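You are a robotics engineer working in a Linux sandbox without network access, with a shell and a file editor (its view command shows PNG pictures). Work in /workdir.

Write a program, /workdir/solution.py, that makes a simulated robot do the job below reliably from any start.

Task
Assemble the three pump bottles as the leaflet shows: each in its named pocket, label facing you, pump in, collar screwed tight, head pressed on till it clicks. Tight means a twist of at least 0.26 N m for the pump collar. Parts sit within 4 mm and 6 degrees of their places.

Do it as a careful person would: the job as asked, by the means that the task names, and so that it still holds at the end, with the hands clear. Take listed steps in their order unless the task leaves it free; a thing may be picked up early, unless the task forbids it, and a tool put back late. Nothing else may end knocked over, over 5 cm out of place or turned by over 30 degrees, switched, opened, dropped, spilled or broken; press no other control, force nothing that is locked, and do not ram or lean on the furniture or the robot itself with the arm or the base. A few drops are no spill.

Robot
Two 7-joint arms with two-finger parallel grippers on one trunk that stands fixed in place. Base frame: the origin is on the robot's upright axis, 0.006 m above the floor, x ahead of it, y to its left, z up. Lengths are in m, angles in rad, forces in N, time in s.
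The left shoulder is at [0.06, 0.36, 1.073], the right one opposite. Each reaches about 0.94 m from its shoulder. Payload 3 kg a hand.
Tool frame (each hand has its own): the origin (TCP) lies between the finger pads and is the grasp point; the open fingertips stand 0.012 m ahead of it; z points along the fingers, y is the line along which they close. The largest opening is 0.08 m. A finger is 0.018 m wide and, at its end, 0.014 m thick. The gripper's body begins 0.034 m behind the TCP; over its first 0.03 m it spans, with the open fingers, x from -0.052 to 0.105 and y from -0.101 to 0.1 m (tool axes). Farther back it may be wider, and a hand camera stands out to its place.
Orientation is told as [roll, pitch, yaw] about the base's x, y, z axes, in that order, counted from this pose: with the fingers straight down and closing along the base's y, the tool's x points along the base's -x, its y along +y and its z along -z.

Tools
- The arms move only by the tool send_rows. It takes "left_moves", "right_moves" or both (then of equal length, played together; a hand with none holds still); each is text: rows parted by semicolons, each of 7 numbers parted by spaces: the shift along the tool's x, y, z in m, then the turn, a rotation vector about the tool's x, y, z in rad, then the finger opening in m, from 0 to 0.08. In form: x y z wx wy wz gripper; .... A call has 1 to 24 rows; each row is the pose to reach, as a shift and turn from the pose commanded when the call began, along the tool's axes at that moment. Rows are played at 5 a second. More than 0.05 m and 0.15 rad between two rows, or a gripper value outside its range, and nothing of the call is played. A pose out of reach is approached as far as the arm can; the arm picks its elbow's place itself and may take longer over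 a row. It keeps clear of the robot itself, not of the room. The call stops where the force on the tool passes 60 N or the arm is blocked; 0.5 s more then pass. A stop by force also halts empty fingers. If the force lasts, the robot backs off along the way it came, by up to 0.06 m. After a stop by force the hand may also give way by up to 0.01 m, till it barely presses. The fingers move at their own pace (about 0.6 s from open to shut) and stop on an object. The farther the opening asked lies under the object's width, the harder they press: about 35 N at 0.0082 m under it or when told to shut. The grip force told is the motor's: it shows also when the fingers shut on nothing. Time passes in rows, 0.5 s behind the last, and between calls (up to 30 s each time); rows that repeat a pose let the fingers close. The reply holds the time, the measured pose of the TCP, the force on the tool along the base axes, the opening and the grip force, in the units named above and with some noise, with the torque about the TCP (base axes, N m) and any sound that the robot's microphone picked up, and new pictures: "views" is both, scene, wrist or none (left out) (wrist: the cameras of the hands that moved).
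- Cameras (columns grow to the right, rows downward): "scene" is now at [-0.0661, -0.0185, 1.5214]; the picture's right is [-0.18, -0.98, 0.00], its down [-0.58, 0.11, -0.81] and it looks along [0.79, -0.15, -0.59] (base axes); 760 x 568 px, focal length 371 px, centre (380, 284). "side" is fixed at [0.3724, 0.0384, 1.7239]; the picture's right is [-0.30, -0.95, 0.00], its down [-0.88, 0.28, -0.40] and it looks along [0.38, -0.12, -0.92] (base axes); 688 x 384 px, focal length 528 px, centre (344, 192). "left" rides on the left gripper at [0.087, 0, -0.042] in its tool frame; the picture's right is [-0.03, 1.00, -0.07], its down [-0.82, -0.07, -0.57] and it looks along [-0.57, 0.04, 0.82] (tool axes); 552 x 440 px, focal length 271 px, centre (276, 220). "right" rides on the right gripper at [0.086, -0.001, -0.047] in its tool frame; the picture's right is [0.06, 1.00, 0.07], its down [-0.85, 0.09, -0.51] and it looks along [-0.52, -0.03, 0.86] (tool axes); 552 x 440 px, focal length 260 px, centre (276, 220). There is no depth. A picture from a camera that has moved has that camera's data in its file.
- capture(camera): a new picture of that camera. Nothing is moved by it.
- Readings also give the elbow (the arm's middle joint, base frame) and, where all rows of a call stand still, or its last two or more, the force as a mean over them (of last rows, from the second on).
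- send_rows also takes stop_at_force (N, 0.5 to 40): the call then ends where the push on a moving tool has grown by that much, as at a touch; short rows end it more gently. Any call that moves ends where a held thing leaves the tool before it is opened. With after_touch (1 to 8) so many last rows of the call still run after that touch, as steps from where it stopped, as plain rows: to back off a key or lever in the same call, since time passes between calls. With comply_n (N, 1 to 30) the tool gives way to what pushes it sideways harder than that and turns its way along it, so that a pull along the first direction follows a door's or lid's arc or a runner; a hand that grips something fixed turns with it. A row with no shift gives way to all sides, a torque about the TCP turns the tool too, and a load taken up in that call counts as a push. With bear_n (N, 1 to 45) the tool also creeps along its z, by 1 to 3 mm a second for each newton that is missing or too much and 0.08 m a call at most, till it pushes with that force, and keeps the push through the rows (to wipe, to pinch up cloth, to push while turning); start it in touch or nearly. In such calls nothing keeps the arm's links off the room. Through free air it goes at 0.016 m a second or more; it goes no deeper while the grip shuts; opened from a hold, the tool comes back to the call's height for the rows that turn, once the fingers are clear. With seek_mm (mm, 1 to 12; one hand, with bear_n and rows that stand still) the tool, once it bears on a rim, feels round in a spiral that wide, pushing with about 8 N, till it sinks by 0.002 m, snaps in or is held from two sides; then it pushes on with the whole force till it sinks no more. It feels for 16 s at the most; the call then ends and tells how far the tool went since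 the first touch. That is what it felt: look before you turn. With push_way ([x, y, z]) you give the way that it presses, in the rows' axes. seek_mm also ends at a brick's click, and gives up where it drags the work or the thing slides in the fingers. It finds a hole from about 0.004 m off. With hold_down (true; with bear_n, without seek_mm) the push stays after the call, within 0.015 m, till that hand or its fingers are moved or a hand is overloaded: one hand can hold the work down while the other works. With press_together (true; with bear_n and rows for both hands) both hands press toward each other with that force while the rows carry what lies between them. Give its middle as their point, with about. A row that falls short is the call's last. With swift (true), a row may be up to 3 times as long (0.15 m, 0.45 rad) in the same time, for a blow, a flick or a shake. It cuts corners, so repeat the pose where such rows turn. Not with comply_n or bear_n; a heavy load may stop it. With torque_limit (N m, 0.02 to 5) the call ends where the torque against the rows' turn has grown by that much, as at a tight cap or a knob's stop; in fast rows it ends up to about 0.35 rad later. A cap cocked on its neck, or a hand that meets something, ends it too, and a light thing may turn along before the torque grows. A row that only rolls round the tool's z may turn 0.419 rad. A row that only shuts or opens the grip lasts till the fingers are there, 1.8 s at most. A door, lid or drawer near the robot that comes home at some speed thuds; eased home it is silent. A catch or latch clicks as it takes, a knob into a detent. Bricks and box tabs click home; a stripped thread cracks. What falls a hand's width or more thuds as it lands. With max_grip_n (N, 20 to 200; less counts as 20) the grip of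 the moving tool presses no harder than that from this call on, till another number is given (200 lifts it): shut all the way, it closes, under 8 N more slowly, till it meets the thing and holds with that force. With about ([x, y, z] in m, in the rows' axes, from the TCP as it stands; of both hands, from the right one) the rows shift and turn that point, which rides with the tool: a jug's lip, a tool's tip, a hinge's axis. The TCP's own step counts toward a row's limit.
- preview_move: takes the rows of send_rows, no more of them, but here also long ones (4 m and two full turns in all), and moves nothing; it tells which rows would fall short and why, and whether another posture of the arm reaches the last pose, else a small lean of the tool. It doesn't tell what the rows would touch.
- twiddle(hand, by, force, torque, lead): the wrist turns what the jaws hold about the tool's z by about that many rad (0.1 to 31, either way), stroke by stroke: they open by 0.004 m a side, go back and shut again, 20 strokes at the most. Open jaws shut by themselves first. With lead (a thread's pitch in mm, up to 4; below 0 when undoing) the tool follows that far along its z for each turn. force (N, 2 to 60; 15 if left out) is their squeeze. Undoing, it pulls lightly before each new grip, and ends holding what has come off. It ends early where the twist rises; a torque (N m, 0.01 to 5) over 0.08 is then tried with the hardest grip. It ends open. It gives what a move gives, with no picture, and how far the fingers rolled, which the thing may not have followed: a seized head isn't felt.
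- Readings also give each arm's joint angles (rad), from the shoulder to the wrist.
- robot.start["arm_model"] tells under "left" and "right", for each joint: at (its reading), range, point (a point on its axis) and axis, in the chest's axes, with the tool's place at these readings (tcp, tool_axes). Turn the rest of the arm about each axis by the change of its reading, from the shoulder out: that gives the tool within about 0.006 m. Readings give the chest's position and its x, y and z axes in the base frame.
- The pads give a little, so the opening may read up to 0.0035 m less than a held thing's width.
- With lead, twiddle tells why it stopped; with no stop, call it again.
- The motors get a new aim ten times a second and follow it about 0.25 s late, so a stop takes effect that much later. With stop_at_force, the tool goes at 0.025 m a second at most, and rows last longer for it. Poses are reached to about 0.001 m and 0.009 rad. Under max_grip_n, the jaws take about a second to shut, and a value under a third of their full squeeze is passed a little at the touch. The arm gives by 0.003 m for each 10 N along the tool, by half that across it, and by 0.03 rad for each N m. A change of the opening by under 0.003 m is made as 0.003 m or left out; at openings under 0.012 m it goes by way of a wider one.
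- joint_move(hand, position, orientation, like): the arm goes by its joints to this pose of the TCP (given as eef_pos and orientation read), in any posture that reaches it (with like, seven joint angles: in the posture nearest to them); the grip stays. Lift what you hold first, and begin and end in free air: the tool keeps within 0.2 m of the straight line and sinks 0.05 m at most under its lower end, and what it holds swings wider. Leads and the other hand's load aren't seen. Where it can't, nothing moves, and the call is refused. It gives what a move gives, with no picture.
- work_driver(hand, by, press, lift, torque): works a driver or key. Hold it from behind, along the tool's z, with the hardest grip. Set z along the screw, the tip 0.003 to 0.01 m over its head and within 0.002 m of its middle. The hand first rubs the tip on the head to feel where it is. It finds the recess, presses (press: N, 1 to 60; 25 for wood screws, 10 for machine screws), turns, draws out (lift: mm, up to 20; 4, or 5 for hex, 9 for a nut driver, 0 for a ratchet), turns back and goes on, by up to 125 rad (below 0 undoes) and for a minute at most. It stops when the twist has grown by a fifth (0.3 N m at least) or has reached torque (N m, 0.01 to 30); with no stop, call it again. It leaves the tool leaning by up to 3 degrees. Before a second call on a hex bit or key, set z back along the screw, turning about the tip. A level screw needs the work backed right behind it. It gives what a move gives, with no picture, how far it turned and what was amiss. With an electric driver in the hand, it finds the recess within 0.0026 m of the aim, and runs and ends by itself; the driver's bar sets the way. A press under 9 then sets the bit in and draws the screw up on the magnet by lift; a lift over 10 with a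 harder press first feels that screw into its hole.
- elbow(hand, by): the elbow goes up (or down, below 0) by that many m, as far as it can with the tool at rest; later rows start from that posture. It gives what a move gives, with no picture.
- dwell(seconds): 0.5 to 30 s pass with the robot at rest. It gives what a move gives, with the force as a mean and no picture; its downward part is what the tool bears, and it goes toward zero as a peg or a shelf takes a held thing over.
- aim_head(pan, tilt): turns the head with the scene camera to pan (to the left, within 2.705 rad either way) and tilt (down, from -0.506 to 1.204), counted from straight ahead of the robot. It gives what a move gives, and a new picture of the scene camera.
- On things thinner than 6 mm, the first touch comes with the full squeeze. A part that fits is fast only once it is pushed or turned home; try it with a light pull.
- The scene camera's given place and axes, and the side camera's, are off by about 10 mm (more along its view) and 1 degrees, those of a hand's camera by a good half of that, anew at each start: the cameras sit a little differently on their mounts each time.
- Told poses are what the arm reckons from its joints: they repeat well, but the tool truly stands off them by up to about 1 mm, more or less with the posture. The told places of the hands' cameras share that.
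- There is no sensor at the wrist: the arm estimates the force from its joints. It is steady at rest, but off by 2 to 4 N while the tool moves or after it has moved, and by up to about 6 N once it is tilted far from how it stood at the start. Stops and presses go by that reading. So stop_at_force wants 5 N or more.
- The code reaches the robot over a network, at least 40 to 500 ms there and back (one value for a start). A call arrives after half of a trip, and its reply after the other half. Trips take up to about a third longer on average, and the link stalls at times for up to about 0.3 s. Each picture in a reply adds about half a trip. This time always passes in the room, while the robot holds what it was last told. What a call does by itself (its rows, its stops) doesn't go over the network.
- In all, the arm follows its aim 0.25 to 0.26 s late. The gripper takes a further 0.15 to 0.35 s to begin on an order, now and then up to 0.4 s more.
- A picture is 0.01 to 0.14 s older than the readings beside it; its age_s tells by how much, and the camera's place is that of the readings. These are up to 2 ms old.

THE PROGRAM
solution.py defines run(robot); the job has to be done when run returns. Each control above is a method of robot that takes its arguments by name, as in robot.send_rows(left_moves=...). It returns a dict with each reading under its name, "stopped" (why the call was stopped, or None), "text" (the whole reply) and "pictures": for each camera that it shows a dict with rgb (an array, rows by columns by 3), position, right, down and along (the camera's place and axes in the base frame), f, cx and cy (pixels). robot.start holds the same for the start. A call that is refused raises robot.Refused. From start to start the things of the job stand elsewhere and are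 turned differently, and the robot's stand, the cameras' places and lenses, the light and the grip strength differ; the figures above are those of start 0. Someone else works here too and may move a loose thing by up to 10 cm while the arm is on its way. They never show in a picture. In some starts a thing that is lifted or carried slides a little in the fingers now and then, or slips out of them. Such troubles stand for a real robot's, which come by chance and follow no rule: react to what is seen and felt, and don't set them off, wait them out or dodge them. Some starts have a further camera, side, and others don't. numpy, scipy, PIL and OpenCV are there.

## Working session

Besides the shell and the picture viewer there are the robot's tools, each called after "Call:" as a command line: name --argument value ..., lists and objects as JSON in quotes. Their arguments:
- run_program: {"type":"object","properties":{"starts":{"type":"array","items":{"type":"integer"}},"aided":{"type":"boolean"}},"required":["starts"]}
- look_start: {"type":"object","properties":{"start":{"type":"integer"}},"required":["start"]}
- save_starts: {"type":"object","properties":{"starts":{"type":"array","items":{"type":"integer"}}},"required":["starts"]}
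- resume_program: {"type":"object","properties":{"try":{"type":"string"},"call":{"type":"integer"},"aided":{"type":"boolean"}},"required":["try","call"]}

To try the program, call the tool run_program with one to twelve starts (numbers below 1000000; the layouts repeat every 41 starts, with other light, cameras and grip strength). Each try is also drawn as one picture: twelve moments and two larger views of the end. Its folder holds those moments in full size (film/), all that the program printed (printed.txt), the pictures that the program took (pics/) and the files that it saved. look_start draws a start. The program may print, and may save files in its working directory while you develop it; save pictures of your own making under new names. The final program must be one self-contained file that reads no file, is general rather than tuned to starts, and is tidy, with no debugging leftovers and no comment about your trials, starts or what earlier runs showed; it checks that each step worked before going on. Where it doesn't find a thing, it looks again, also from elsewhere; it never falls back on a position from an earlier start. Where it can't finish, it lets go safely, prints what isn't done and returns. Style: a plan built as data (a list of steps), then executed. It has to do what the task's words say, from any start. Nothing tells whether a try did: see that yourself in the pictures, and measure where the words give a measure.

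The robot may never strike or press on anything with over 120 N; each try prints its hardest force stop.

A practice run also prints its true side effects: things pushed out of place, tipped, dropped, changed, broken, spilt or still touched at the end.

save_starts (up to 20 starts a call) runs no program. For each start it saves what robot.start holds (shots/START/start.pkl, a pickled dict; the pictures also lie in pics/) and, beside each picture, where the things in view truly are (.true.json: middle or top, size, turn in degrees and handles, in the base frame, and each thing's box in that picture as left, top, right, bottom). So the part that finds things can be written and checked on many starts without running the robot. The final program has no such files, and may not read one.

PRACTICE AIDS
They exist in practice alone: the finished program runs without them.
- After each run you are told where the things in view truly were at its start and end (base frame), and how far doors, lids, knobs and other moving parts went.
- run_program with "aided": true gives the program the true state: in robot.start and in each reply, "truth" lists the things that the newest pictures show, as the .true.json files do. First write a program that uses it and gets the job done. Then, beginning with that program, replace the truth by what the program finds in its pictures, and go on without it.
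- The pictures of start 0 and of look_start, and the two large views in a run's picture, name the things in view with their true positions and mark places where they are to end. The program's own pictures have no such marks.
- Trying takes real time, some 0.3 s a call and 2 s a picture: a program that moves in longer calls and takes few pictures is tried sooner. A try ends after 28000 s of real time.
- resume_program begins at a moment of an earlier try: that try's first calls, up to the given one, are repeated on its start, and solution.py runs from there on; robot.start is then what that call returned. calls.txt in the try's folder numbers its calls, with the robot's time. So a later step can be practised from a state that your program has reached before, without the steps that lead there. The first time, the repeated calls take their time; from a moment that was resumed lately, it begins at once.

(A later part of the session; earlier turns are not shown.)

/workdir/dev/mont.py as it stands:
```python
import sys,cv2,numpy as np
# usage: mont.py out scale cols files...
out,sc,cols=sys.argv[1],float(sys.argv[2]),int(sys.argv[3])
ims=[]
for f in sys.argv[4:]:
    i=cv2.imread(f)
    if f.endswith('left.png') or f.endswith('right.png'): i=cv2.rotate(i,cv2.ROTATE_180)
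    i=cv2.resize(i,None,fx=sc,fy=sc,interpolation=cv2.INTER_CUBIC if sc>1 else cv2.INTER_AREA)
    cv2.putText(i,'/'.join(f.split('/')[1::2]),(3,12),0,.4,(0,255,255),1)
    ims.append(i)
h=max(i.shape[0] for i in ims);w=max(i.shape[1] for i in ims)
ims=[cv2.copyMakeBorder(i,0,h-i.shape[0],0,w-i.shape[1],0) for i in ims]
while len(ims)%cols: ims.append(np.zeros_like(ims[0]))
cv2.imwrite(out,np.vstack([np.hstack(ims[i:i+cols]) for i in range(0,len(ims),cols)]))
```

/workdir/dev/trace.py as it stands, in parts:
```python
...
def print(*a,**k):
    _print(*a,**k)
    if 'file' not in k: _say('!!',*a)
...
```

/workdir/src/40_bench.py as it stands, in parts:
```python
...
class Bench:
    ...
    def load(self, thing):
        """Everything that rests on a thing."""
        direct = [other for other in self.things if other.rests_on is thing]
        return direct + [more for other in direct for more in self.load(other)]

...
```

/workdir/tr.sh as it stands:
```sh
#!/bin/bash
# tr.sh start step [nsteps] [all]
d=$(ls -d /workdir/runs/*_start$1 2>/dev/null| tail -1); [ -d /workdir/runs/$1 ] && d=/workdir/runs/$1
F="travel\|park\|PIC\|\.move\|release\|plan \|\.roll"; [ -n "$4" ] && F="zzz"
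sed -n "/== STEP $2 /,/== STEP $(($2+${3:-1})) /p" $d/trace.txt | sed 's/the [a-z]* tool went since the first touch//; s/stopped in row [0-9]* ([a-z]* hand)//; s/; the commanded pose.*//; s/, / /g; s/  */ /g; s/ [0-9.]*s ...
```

```bash
cd /workdir && ./tr.sh 105 4 3 | cut -c1-200
```

```text
== STEP 4 lay the right collar on after call 87
89 spot second collar True 0.70 moved [-0.2 0.4 0. ] 0.0 err [-0.5 0.1 0.6] yaw 0 tilt 0/0
91 216.4 r bring.take.feel [0.6841 -0.2897 0.767] [0.003 0.002 0.365] F [3.5 0.0 0.0] M -0.02 w 0.0449 0
92 218.1 r bring.take.grip [0.6839 -0.2898 0.7666] [0.003 0.002 0.365] F [3.5 0.0 0.3] M 0.01 w 0.0351 58
95 inhand second collar 0.72 [-0. 0.1 0. ] [ 0. 0. -4.6] err [-0.2 -0.1 0.8] yaw 0 tilt 0/0
95 spot holder True 0.85 moved [-0.1 -0.2 0. ] 0.1 err [-0.5 0. 0.1] yaw -0 tilt 0/0
95 spot blue bottle True 0.76 moved [-0.2 0. 0. ] 0.0 err [-1. -0. 0.5] yaw -90 tilt 0/0
97 inhand second collar 0.72 [ 0. 0. -0.] [-0. -0. 0.] err [0. 0.2 0.2] yaw 0 tilt 0/0
97 spot holder True 0.85 moved [0.2 0.2 0. ] 0.1 err [-0.4 0.3 0.1] yaw -0 tilt 0/0
97 spot blue bottle True 0.75 moved [-0.2 -0. 0. ] 0.0 err [-1. 0.2 0.5] yaw -90 tilt 0/0
100 230.9 r bring.put.feel [0.6406 -0.0038 0.883] [0.007 0.002 0.421] F [1.5 -0.6 1.3] M -0.17 w 0.0351 58 TOUCH
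103 spot holder True 0.51 moved [ 0.4 -0.2 0. ] 0.2 err [0.1 0.1 0.1] yaw -0 tilt 0/0
103 spot second collar False 0.00 moved [0. 0. 0.] 0.0 err [ 2.7 -6. -70. ] yaw 0 tilt 0/3
!! Trying to lay the right collar on: the second collar does not sit in its place.
104 236.8 r back_off.feel [0.6401 -0.0034 1.0022] [0.007 0.001 0.421] F [1.2 0.0 -2.9] M 0.02 w 0.0481 0
108 spot second collar False 0.01 moved [0. 0. 0.] 0.0 err [-93.3 133. 117. ] yaw 0 tilt 0/0
112 spot second collar False 0.24 moved [0. 0. 0.] 0.0 err [-93.3 133. 117. ] yaw 0 tilt 0/0
!! Trying to lay the right collar on: the second collar is not to be found.
113 249.8 r back_off.feel [0.5831 0.0497 1.0547] [-0.004 0.211 -0.598] F [0.6 -0.8 -1.4] M -0.07 w 0.08 0
!! Not done: lay the right collar on; screw the right collar tight; peck.
!! clock 249.8 calls 113 cpu 58
```

```bash
cd /workdir && cat dev/sc.py; python dev/sc.py runs/022_start10 runs/022_start104 runs/022_start106 runs/022_start108; ls runs/022_start105 runs/022_start105/film; cat dev/rp.py
```

```text
import sys,re,glob
for f in sys.argv[1:]:
    print(f)
    for l in open(f+'/trace.txt'):
        if 'STEP' in l and 'screw' in l: print('\n',l.split()[2],end=': ')
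        m=re.search(r'\.(grip|run_down|tighten) \[.*?, .*?, (.*?)\] \[.*?, .*?, (.*?)\] F \[.*?, .*?, (.*?)\] M (\S+)',l)
        if m and 'screw' in l:
            if m[1]=='grip': y0=float(m[3])
            elif m[1]=='run_down': print('| %.1f'%((y0-float(m[3]))%6.283)+('S' if 'torque' in l else ''),end=' '); first=1
            else: print(('F'+m[4]+' ')*first+'%d'%round(float(m[5])*10),end=' '); first=0
    print()
runs/022_start10

 5: | 2.3 | 2.3 | 2.3 | 2.3 | 2.4 F41.2 0 0 -2 -2 -2 -2 0 -2 -1 -2 0 2 2 0 0 3 4 4 0 
runs/022_start104

 5: | 2.3 | 2.3 | 2.3 | 2.4 | 2.3 F42.7 2 0 0 0 1 0 0 0 0 0 2 0 1 0 2 5 6 7 1 
runs/022_start106

 5: | 2.3 | 2.4 | 2.3 | 2.4 | 2.3 F42.5 -3 4 5 5 -1 
runs/022_start108

 5: | 2.4 | 2.4 | 2.3 | 2.3 | 2.4 F41.6 0 1 1 1 2 2 1 1 2 2 2 2 1 2 1 2 2 2 2 2 2 2 1 1 2 1 1 1 1 1 1 4 4 6 8 2 
runs/022_start105:
calls.txt
film
film.png
log.pkl
pics
printed.txt
solution.py
state_00.pkl
state_01.pkl
state_02.pkl
state_03.pkl
state_04.pkl
trace.txt

runs/022_start105/film:
00_0s.png
01_13s.png
02_43s.png
03_54s.png
04_65s.png
05_102s.png
06_121s.png
07_136s.png
08_157s.png
09_176s.png
10_226s.png
11_250s.png
"""replay a run offline with the run's own solution.py; snapshots at each picture"""
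import sys,pickle,glob,types,copy,os,io,numpy as np,cv2
from lib import overlay,grid,load
class End(BaseException): pass
class Fake:
    class Refused(Exception): pass
    def __init__(s,d,upto): 
        s.d=d; s.start,s.log=pickle.load(open(d+'/log.pkl','rb')); s.i=0; s.n=0; s.upto=upto; s.files=iter(sorted((f for f in glob.glob(d+'/pics/*.png') if '/000_' not in f),key=lambda f:int(os.path.basename(f).split('_')[0])))
    def __getattr__(s,name):
        if name.startswith('__'): raise AttributeError(name)
        def call(**k):
            if s.hook: s.hook(s.n)
            if s.n>=s.upto or s.i>=len(s.log): raise End()
            nm,r=s.log[s.i]; s.i+=1
            assert nm==name,(s.n,nm,name)
            if isinstance(r,str): raise s.Refused(r)
            s.n+=1
            for c,p in r['pictures'].items(): p['file']=next(s.files); p['rgb']=cv2.imread(p['file'])[...,::-1].copy()
            return r
        return call
def folder(n): return glob.glob(f'/workdir/runs/{n}')[0] if 'start' in n else sorted(glob.glob(f'/workdir/runs/*_start{n}'))[-1]
def snaps(name):
    """{call number: (things, view data)} as the program believed just after using that picture"""
    d=folder(name); fn=d+'/snaps.pkl'
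    if os.path.exists(fn): return d,pickle.load(open(fn,'rb'))
    S=types.ModuleType('R'); sys.modules['R']=S; S._REPLAY=1
    exec(compile(open(d+'/solution.py').read(),d+'/solution.py','exec'),S.__dict__); S._T.f=io.StringIO(); S._print=lambda *a,**k:0
    R=Fake(d,1e9); out={}; last={}
    init=S.View.__init__
    def vi(v,arm,p): init(v,arm,p); last[R.n]=(arm,p,arm.width)
    S.View.__init__=vi
    def hook(n):
        if n in last and n not in out:
            arm,p,w=last[n]; B=S._T.job.bench
            out[n]=dict(things=[(t.name,t.pose.copy(),t.scale,t.rests_on and t.rests_on.name,t.lost) for t in B.things],table=B.table,side=arm.side,pic={a:b for a,b in p.items() if a!='rgb'},width=w,told=arm.told_mount,err=arm.mount_error,balance=arm.balance,held=arm.held and arm.held.name,truth=S._T.truth,tool=arm.pose,room=B.room,backdrop=B.backdrop)
    R.hook=hook
    try: S.run(R)
    except End: pass
    except Exception as e: print('replay ended:',repr(e))
    hook(R.n); pickle.dump(out,open(fn,'wb')); return d,out
def scene(S,d,n,s):
    from lib import FakeArm
    a=FakeArm(S,s['side'],s['told']); a.mount_error=s['err']; a.balance=s['balance']; a.width=s['width']; a.pose=s['tool']
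    rgb=cv2.imread(s['pic']['file'])[...,::-1].copy(); v=S.View(a,{**s['pic'],'rgb':rgb}); v.rgb=rgb
    B=S.Bench(); sh={'holder':S.HOLDER,'pump':S.PUMP,'collar':S.COLLAR,'head':S.HEAD,'tray':S.PUMP_TRAY}
    B.things=[S.Thing(nm,sh.get(nm.split()[-1]) or S.BOTTLES[nm.split()[0]],p.copy(),k,lost=l) for nm,p,k,r,l in s['things']]
    for t,x in zip(B.things,s['things']): t.rests_on=x[3] and B.named(x[3])
    if B.things: B.holder=B.things[0]; B.scale=B.holder.scale
    B.tray=next((t for t in B.things if t.kind=='tray'),None); B.table=s['table']; B.room=s['room']; B.backdrop=s['backdrop']; a.held=s['held'] and B.named(s['held'])
    return B,v
if __name__=='__main__':
    S=load(); ims=[]
    for arg in sys.argv[1:]:
        name,ns=arg.split(':'); d,sn=snaps(name)
        for n in map(int,ns.split(',')):
            B,v=scene(S,d,n,sn[n]); im=v.rgb[...,::-1].copy()
            for t in B.things:
                if not t.lost: im[v.cells(v.project(v.edges(t,B.things)['point']))]=(255,0,255)
            cv2.putText(im,f'{name}:{n}',(4,430),0,.5,(0,255,255),1); ims.append(im)
    grid(ims,min(3,len(ims)))
```

```bash
cd /workdir && grep -E "^(98|99|100|101|102|103) " runs/022_start105/trace.txt | cut -c1-330; ls runs/022_start105/pics | grep png | tail -8; python - <<'E'
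import pickle
s,l=pickle.load(open('runs/022_start105/log.pkl','rb'))
for i in (100,101): print(l[i][1]['text'][-400:])
E
for s in 106 108; do ./tr.sh $s 5 1 all | tail -14 | cut -c1-170; done
```

```text
98 226.9 r present.settle.move [0.6404, -0.0049, 0.9323] [-0.003, 0.002, 0.421] F [2.8, -0.4, 0.1] M 0.07 w 0.0351 58
99 227.8 r present.settle.move [0.6404, -0.0039, 0.9324] [0.005, -0.003, 0.42] F [1.6, -1.2, -0.8] M 0.0 w 0.0351 58
100 230.9 r bring.put.feel [0.6406, -0.0038, 0.883] [0.007, 0.002, 0.421] F [1.5, -0.6, 1.3] M -0.17 w 0.0351 58 TOUCH
101 232.2 r bring.put.release [0.6407, -0.0037, 0.8835] [0.008, 0.002, 0.419] F [2.0, 1.0, 2.0] M -0.21 w 0.0481 0
102 233.8 r bring.put.move [0.6403, -0.0036, 0.9531] [0.007, 0.001, 0.421] F [1.4, -0.5, -1.9] M 0.03 w 0.0481 0
103 PIC right bring.put.picture
111_right.png
117_right.png
120_right.png
126_right.png
130_right.png
132_right.png
134_right.png
136_right.png
, 0.34, 1.88]
right_moment: [-0.14, 0.07, -0.21]
right_width: 0.0481
right_finger_force: 0.0
right_joint angles: [0.367, 0.632, 0.211, 1.672, -0.154, 0.855, 0.22]
right_elbow: [0.2889, -0.2539, 1.2808]
right joints allow a turn about the tool's z of: [2.443, -4.189]
chest position: [-0.0, 0.0001, 1.073]
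chest axes: [[1.0, 0.0, 0.0], [0.0, 1.0, 0.0], [0.0, 0.0, 1.0]]
head pan, tilt: [-0.073, 0.717]
1.4, -0.5, -1.9]
right_moment: [-0.04, 0.07, 0.03]
right_width: 0.0481
right_finger_force: 0.1
right_joint angles: [0.358, 0.532, 0.227, 1.641, -0.129, 0.984, 0.206]
right_elbow: [0.268, -0.262, 1.305]
right joints allow a turn about the tool's z of: [2.094, -4.189]
chest position: [-0.0, 0.0001, 1.073]
chest axes: [[1.0, 0.0, 0.0], [0.0, 1.0, 0.0], [0.0, 0.0, 1.0]]
head pan, tilt: [-0.073, 0.717]
122 281.3 r screw_collar.release [0.6107 0.0831 0.8661] [0.002 0.0 0.517] F [1.4 -0.2 2.5] M -0.11 w 0.0461 0
123 283.4 r screw_collar.roll_to [0.6111 0.0828 0.8675] [-0.004 0.004 2.861] F [-0.5 1.5 1.1] M -0.29 w 0.0461 0
124 285.1 r screw_collar.grip [0.6109 0.0827 0.8666] [0.002 -0.003 2.859] F [-0.6 0.9 1.0] M -0.21 w 0.0326 68
125 286.9 r screw_collar.tighten [0.6128 0.0831 0.8666] [-0.002 0.009 2.856] F [-9.7 -11.2 42.5] M -0.27 w 0.0326 68
126 287.7 r screw_collar.tighten [0.6128 0.0828 0.8655] [-0.007 0.012 2.784] F [-6.6 -10.0 39.9] M 0.43 w 0.0325 67
127 288.5 r screw_collar.tighten [0.6127 0.0827 0.8653] [-0.004 0.01 2.747] F [-7.6 -13.7 41.8] M 0.46 w 0.0325 67
128 289.3 r screw_collar.tighten [0.6125 0.0826 0.8651] [-0.009 0.012 2.714] F [-8.8 -13.1 40.7] M 0.53 w 0.0325 67
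129 290.9 r screw_collar.tighten [0.6119 0.0827 0.8656] [-0.003 0.009 2.709] F [1.3 -1.1 0.7] M -0.1 w 0.0325 67
130 292.1 r screw_collar.release [0.6113 0.0831 0.8651] [-0.005 -0.004 2.709] F [-0.8 0.5 0.8] M -0.14 w 0.0455 0
131 293.5 r screw_collar.move [0.6111 0.0827 0.9355] [0.0 -0.01 2.709] F [1.3 0.6 0.9] M -0.08 w 0.0455 0
132 PIC right screw_collar.picture
132 spot holder True 0.75 moved [-0.3 0.1 0. ] -0.1 err [-1. 0.8 0.1] yaw -0 tilt 0/0
132 spot second collar True 0.68 moved [-2.6 1.1 0. ] 0.0 err [-2.1 1.6 -0.9] yaw 0 tilt 0/0
== STEP 6 peck after call 132
149 281.1 r screw_collar.tighten [0.6818 -0.0171 0.8833] [-0.001 0.005 2.681] F [-11.0 -3.9 42.0] M 0.13 w 0.0376 59
150 281.9 r screw_collar.tighten [0.6816 -0.0169 0.8833] [-0.003 0.005 2.583] F [-11.9 -2.0 39.6] M 0.08 w 0.0376 59
151 282.6 r screw_collar.tighten [0.6815 -0.0168 0.8831] [-0.003 0.005 2.482] F [-12.1 -5.4 41.0] M 0.14 w 0.0376 59
152 283.4 r screw_collar.tighten [0.6814 -0.0167 0.883] [-0.005 0.004 2.393] F [-12.6 -2.7 43.2] M 0.42 w 0.0376 59
153 284.2 r screw_collar.tighten [0.6815 -0.0166 0.883] [-0.005 0.003 2.365] F [-12.1 -3.1 41.8] M 0.44 w 0.0376 59
154 285.0 r screw_collar.tighten [0.6815 -0.0166 0.883] [-0.005 0.004 2.33] F [-12.5 -4.4 41.5] M 0.6 w 0.0376 59
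155 285.8 r screw_collar.tighten [0.6816 -0.0165 0.883] [-0.005 0.004 2.297] F [-12.6 -3.9 41.4] M 0.76 w 0.0378 58
156 287.4 r screw_collar.tighten [0.6805 -0.0184 0.8832] [-0.007 -0.002 2.296] F [-0.3 2.9 2.2] M 0.21 w 0.0378 59
157 288.4 r screw_collar.release [0.6797 -0.0184 0.882] [0.0 -0.005 2.286] F [-1.1 1.0 1.1] M 0.12 w 0.0507 0
158 289.8 r screw_collar.move [0.6801 -0.0185 0.9511] [0.007 -0.01 2.286] F [1.7 1.5 0.7] M 0.14 w 0.0507 0
159 PIC right screw_collar.picture
159 spot holder True 0.79 moved [0.6 0.4 0. ] 0.3 err [-1. 1.5 0.6] yaw -1 tilt 0/0
159 spot second collar True 0.73 moved [-0.1 0.8 0. ] 0.0 err [-0.4 2.8 -0.1] yaw 0 tilt 0/0
== STEP 6 peck after call 159
```

```bash
cd /workdir && d=runs/022_start105; python dev/mont.py view/a.png 1.0 2 $d/pics/120_right.png $d/pics/126_right.png; grep -n "heard" $d/trace.txt | cut -c1-260; sed -n '/^104 /,/^108 /p' $d/trace.txt | cut -c1-200
```

```text
164:107 240.9 r look.travel.move [0.5969, 0.0343, 0.9675] [-0.002, -0.237, -0.506] F [1.2, -0.8, -1.3] M 0.08 w 0.08 0 heard: thud
104 236.8 r back_off.feel [0.6401, -0.0034, 1.0022] [0.007, 0.001, 0.421] F [1.2, 0.0, -2.9] M 0.02 w 0.0481 0
105 238.4 r look.travel.move [0.5841, -0.0203, 0.9684] [-0.005, -0.234, 0.492] F [1.8, -0.3, -0.2] M 0.2 w 0.08 0
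106 PIC right bring.look.picture
107 240.9 r look.travel.move [0.5969, 0.0343, 0.9675] [-0.002, -0.237, -0.506] F [1.2, -0.8, -1.3] M 0.08 w 0.08 0 heard: thud
108 PIC right bring.look.picture
```

View /workdir/view/a.png

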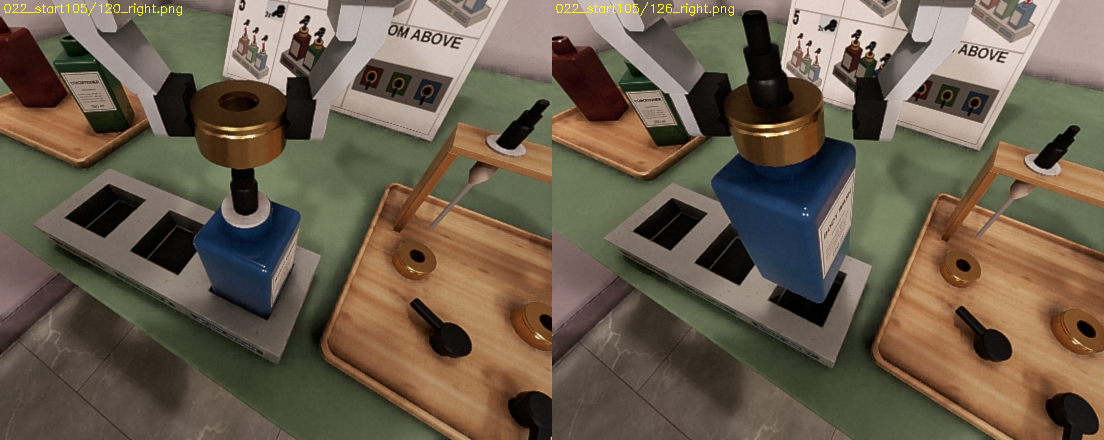

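```bash
cd /workdir && d=runs/022_start105; python - <<'E'
import cv2,numpy as np
d='/workdir/runs/022_start105/pics/'
ims=[cv2.resize(cv2.imread(d+f+'_right.png')[20:220,110:370],None,fx=2,fy=2,interpolation=cv2.INTER_CUBIC) for f in('120','126','130')]
cv2.imwrite('/workdir/view/a.png',np.hstack(ims))
import pickle
s,l=pickle.load(open('/workdir/runs/022_start105/log.pkl','rb'))
for i in (96,102,105):
    r=l[i][1]; print(i+1,r['right_eef_pos'],[(t['name'],t['centre'],t['tilt'],t['yaw']) for t in r['truth'] if t['centre'][2]>.86 and ('blue' in t['name'] or 'collar' in t['name'])])
E
grep label $d/trace.txt; sed -n 118,127p $d/calls.txt | cut -c1-200
```

```text
   label brown bottle [-0.7  0.   0.  -1.4]
   label brown bottle [-0.7  0.   1.4 -1.4]
   label green bottle [ 0.   0.  -0.9  4.3]
   label blue bottle [-0.4  0.   0.  -2.2]
   label blue bottle [-0.4  0.   0.  -2.2]
   label blue bottle [-0.9  0.   0.  -2.2]
   label blue bottle [-0.9  0.   0.  -2.2]Traceback (most recent call last):
  File "<stdin>", line 8, in <module>
KeyError: 'right_eef_pos'
```

View /workdir/view/a.png

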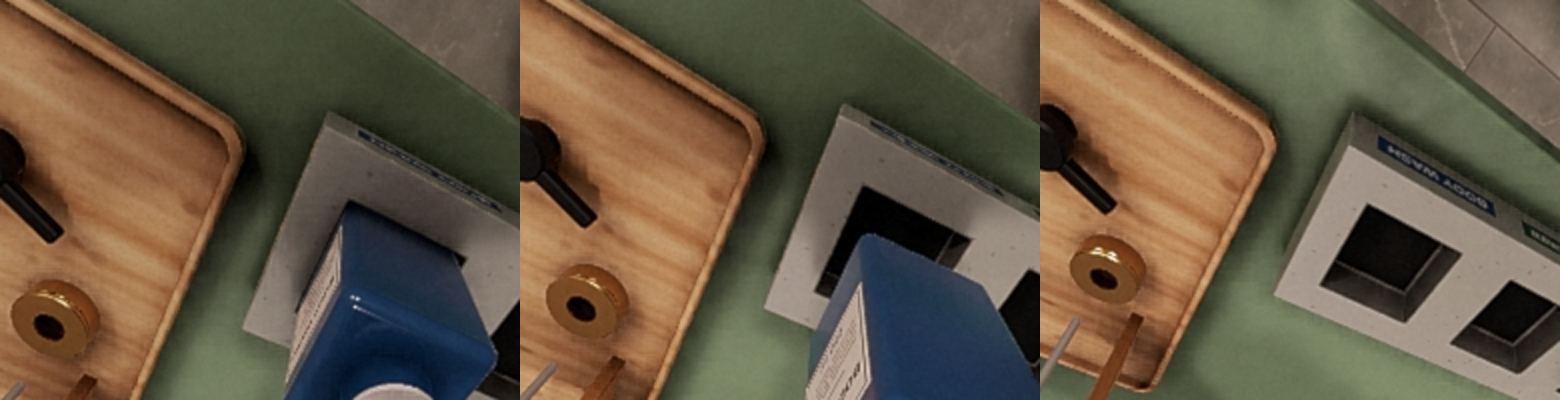

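```bash
cd /workdir && d=runs/022_start105; python - <<'E'
import cv2,numpy as np
d='/workdir/runs/022_start105/pics/'
ims=[cv2.resize(cv2.imread(d+f+'_right.png')[::-1,::-1][40:190,130:350],None,fx=2,fy=2,interpolation=cv2.INTER_CUBIC) for f in('120','126','130')]
cv2.imwrite('/workdir/view/a.png',np.uint8(255*(np.hstack(ims)/255)**.6))
import pickle
s,l=pickle.load(open('/workdir/runs/022_start105/log.pkl','rb'))
for i in (96,102,105):
    r=l[i][1]; print(i+1,l[i-1][1]['right_eef_pos'],[(t['name'],t['centre'],t['tilt'],t['yaw']) for t in r['truth'] if t['centre'][2]>.86 and ('blue' in t['name'] or 'collar' in t['name'])])
E
sed -n 118,127p $d/calls.txt | cut -c1-160; grep -B3 -A1 "label blue" $d/trace.txt | cut -c1-130
```

```text
97 [0.6404, -0.0047, 0.9322] [('pump collar', [0.64, -0.005, 0.924], 0, -145.0)]
103 [0.6403, -0.0036, 0.9531] [('blue body wash bottle', [0.639, -0.001, 0.884], 3, -1.0), ('pump collar', [0.638, 0.002, 0.945], 3, -145.0)]
106 [0.5841, -0.0203, 0.9684] []
30 PIC left find_front.look.picture
   label brown bottle [-0.7  0.   1.4 -1.4]
   label green bottle [ 0.   0.  -0.9  4.3]
   label blue bottle [-0.4  0.   0.  -2.2]
31 69.8 l look.travel.move [0.7941, 0.5069, 0.957] [-0.002, -0.258, -1.083] F [-0.2, -1.0, 0.2] M -0.03 w 0.08 0
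32 PIC left find_front.look.picture
   label blue bottle [-0.4  0.   0.  -2.2]
33 74.9 l look.travel.move [0.8236, 0.3261, 0.9707] [0.0, -0.112, 1.281] F [0.3, -0.2, 0.7] M -0.1 w 0.08 0
34 PIC left find_front.look.picture
   label blue bottle [-0.9  0.   0.  -2.2]
   label blue bottle [-0.9  0.   0.  -2.2]
== STEP 1 set the holder with its name plates to the front after call 34
```

View /workdir/view/a.png

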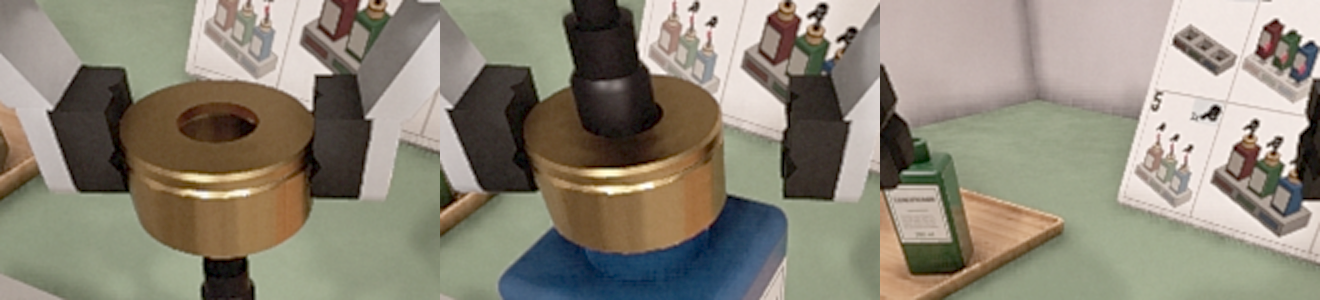

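```bash
cd /workdir && for s in 10 104 106 108; do echo "--- $s"; grep "table " runs/022_start$s/trace.txt | grep -v STEP | cut -c1-220;  ./tr.sh $s 6 1 | grep -A6 inhand | head -5 | cut -c1-150;  done; ./tr.sh 106 6 1 all | grep -E "feel|\.move|^[0-9]+ [0-9.]+ r (move|feel)" | tail -33 | awk '{print $1,$4,$7,$12,$13,$14}' | tr '\n' '|'
```

```text
--- 10
26 58.1 r survey.touch_table [0.6106, -0.1001, 0.7558] [0.0, -0.004, 0.004] F [-1.9, -3.0, 7.9] M -0.17 w 0.0 32
   table 0.7438 seen 0.7419 scale 0.931 [0.931, 0.93] [-2.0514  5.5321 -1.6643 -8.4907 -3.5464 11.4838] [-1.5853 -0.1351  2.0597 -1.3778 -2.9632 -2.7092]
151 inhand first head 0.48 [-0. -0.6 -0. ] [-0. 0. -1.1] err [0.2 0.6 1. ] yaw -0 tilt 0/0
151 spot holder True 0.82 moved [ 0.3 -0. 0. ] -0.0 err [ 0.1 -0.6 0.5] yaw -0 tilt 0/0
151 spot blue bottle True 0.76 moved [-0.1 -0. 0. ] 0.0 err [0.4 1. 1.1] yaw -0 tilt 0/0
153 307.7 r move [0.6596 -0.0557 0.916] [0.0 0.005 2.831] F [0.5 -2.4 0.8] M -0.17 w 0.022 47
154 309.7 r feel [0.6603 -0.0555 0.9115] [0.0 0.004 2.831] F [1.9 -0.9 2.4] M -0.1 w 0.022 46 TOUCH
--- 104
26 59.8 r survey.touch_table [0.62, -0.0006, 0.7587] [-0.001, -0.002, 0.005] F [-1.5, -0.8, 6.1] M 0.05 w 0.0 47
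   table 0.7467 seen 0.7445 scale 0.935 [0.938, 0.937] [-1.3544 -1.1218  3.4338 -9.4608  4.1335  8.4028] [-2.9887  2.7214  0.0848  8.0939 -5.6344  1.3321]
155 inhand first head 0.69 [ 0. -0.4 0. ] [ 0. -0. 0.3] err [-0.6 -0.6 0.1] yaw 0 tilt 0/0
155 spot holder True 0.80 moved [-0.6 -0.4 0. ] 0.2 err [-0.5 -1.2 0.5] yaw 0 tilt 0/0
155 spot blue bottle True 0.68 moved [-0.1 -0.6 0. ] 0.0 err [ 0.2 -1.3 0.3] yaw 0 tilt 0/0
157 349.5 l move [0.6252 -0.0201 0.9246] [-0.002 0.002 0.009] F [0.2 0.0 0.1] M -0.02 w 0.0219 62
158 351.2 l feel [0.6259 -0.0201 0.9217] [-0.002 0.002 0.009] F [1.3 -1.1 -0.1] M 0.04 w 0.0219 62 TOUCH
--- 106
26 51.9 r survey.touch_table [0.6097, 0.1098, 0.7562] [0.0, -0.002, -0.002] F [-1.6, -0.9, 8.0] M -0.05 w 0.0 47
   table 0.7442 seen 0.7426 scale 0.937 [0.938, 0.941] [  1.8313  -1.2472   3.2128   0.1938   4.5349 -17.8609] [-0.7319  1.9758 16.0273  6.0353  6.3623 -2.6528]
140 inhand first head 0.52 [-0. -0. 0.] [-0. 0. -0.2] err [-0.4 0.2 0.3] yaw 0 tilt 0/0
140 spot holder True 0.80 moved [ 0.8 -0.7 0. ] -0.0 err [-0.2 0.1 0.1] yaw -0 tilt 0/0
140 spot blue bottle True 0.67 moved [1.8 0.1 0. ] 0.0 err [ 3.1 -0. -0.1] yaw -0 tilt 0/0
142 311.4 r move [0.6168 0.0829 0.9173] [0.009 0.0 0.117] F [-1.8 0.5 1.5] M -0.07 w 0.0221 68
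143 313.0 r feel [0.6174 0.0832 0.9141] [0.009 0.0 0.117] F [0.4 0.2 2.3] M -0.09 w 0.0221 68 TOUCH
--- 108
26 54.5 r survey.touch_table [0.6548, 0.03, 0.7513] [0.0, 0.0, 0.005] F [-1.1, 1.1, 5.6] M 0.28 w 0.0 44
   table 0.7393 seen 0.7399 scale 1.075 [1.073, 1.074] [ 8.7445 -0.2348 -2.45   -4.4265 10.5902  9.1135] [ 3.2861 -2.9897  5.6211 -2.5684 -6.1909 -8.5872]
168 inhand first head 0.53 [ 0. -0.5 0. ] [-0. 0. 1.9] err [-0.2 1.6 -0. ] yaw -2 tilt 0/0
168 spot holder True 0.79 moved [-0.4 -0.7 0. ] -0.2 err [-1.4 0.8 0.6] yaw -1 tilt 0/0
168 spot blue bottle True 0.72 moved [-0.2 -0.1 0. ] 0.0 err [-1.1 1.2 0.4] yaw 0 tilt 0/0
170 312.5 r move [0.6768 -0.0175 0.9367] [0.004 -0.002 2.805] F [0.6 4.3 0.2] M 0.04 w 0.0254 58
171 314.1 r feel [0.6775 -0.0174 0.9338] [0.004 -0.002 2.805] F [0.4 2.2 0.1] M 0.06 w 0.0254 59 TOUCH
142 move 0.9173] [-1.8 0.5 1.5]|143 feel 0.9141] [0.4 0.2 2.3]|144 move 0.9179] [0.5 1.4 1.1]|145 move 0.9179] [0.8 1.3 0.9]|146 feel 0.9127] [0.5 0.8 0.9]|147 move 0.9185] [0.1 -0.6 0.0]|148 move 0.9177] [0.3 -0.8 -0.3]|149 feel 0.9136] [-0.1 0.0 0.9]|150 move 0.9178] [-0.1 0.7 -0.7]|151 move 0.9181] [1.0 0.6 -1.1]|152 feel 0.9128] [-0.1 -0.1 1.4]|153 move 0.9177] [0.5 0.8 -0.4]|154 move 0.9175] [-1.4 0.7 1.0]|155 feel 0.9135] [-0.1 0.5 2.2]|156 move 0.9175] [0.5 1.1 -0.4]|157 move 0.9181] [1.1 1.4 -0.2]|158 feel 0.9126] [-0.3 0.4 2.8]|159 move 0.9183] [0.5 0.5 0.1]|160 move 0.9177] [0.0 -0.3 0.8]|161 feel 0.9135] [0.8 -0.5 2.4]|162 move 0.9178] [0.4 -0.4 -0.7]|163 move 0.9179] [1.2 0.0 0.4]|164 feel 0.9126] [-0.5 0.8 2.0]|165 move 0.9184] [-1.6 0.8 -0.9]|166 move 0.9183] [-1.4 0.5 -0.7]|167 feel 0.913] [-1.4 2.1 2.3]|168 move 0.9184] [-0.3 1.3 0.6]|169 move 0.9177] [0.3 0.9 1.4]|170 feel 0.9129] [-0.2 0.9 1.3]|171 move 0.9175] [-0.2 0.7 -0.8]|172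 move 0.918] [0.4 1.9 0.0]|173 feel 0.9126] [0.8 0.9 1.5]|174 move 0.9182] [0.0 0.8 0.2]|
```

```bash
cd /workdir && grep -E "STEP|label|!!|False|heard" runs/021_start10/trace.txt | head -40 | cut -c1-150
```

```text
== STEP 0 look over the table after call 0
   label brown bottle [ 0.   0.  -1.3 -0.7]
   label brown bottle [ 0.   0.  -1.3 -1.2]
   label brown bottle [ 0.   0.  -1.7 -1.2]
   label green bottle [ 0.   0.   0.5 -0.5]
   label green bottle [ 0.   0.   2.  -0.5]
   label blue bottle [ 0.   0.  -0.6  3.8]
== STEP 1 set the holder with its name plates to the front after call 35
== STEP 2 stand the right bottle in its pocket after call 51
== STEP 3 stand the middle bottle in its pocket after call 64
== STEP 4 stand the left bottle in its pocket after call 78
== STEP 5 put the left pump in after call 93
== STEP 6 put the middle pump in after call 109
== STEP 7 put the right pump in after call 122
== STEP 8 lay the left collar on after call 135
== STEP 9 screw the left collar tight after call 150
!! Trying to screw the left collar tight: the collar does not get tight.
   spot holder False 0.15 moved [0. 0. 0.] 0.0 err [-72.6 -47.3   0.5] yaw -66 tilt 0/0 0.1s
!! Trying to screw the left collar tight: the holder is not where it was.
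   spot holder False 0.22 moved [0. 0. 0.] 0.0 err [35.9 41.5  0.5] yaw 41 tilt 0/0 0.1s
!! Trying to screw the left collar tight: the collar does not sit down on its neck.
!! Not done: screw the left collar tight; lay the middle collar on; screw the middle collar tight; lay the right collar on; screw the right collar tig
!! clock 721.1 calls 398 cpu 94
```

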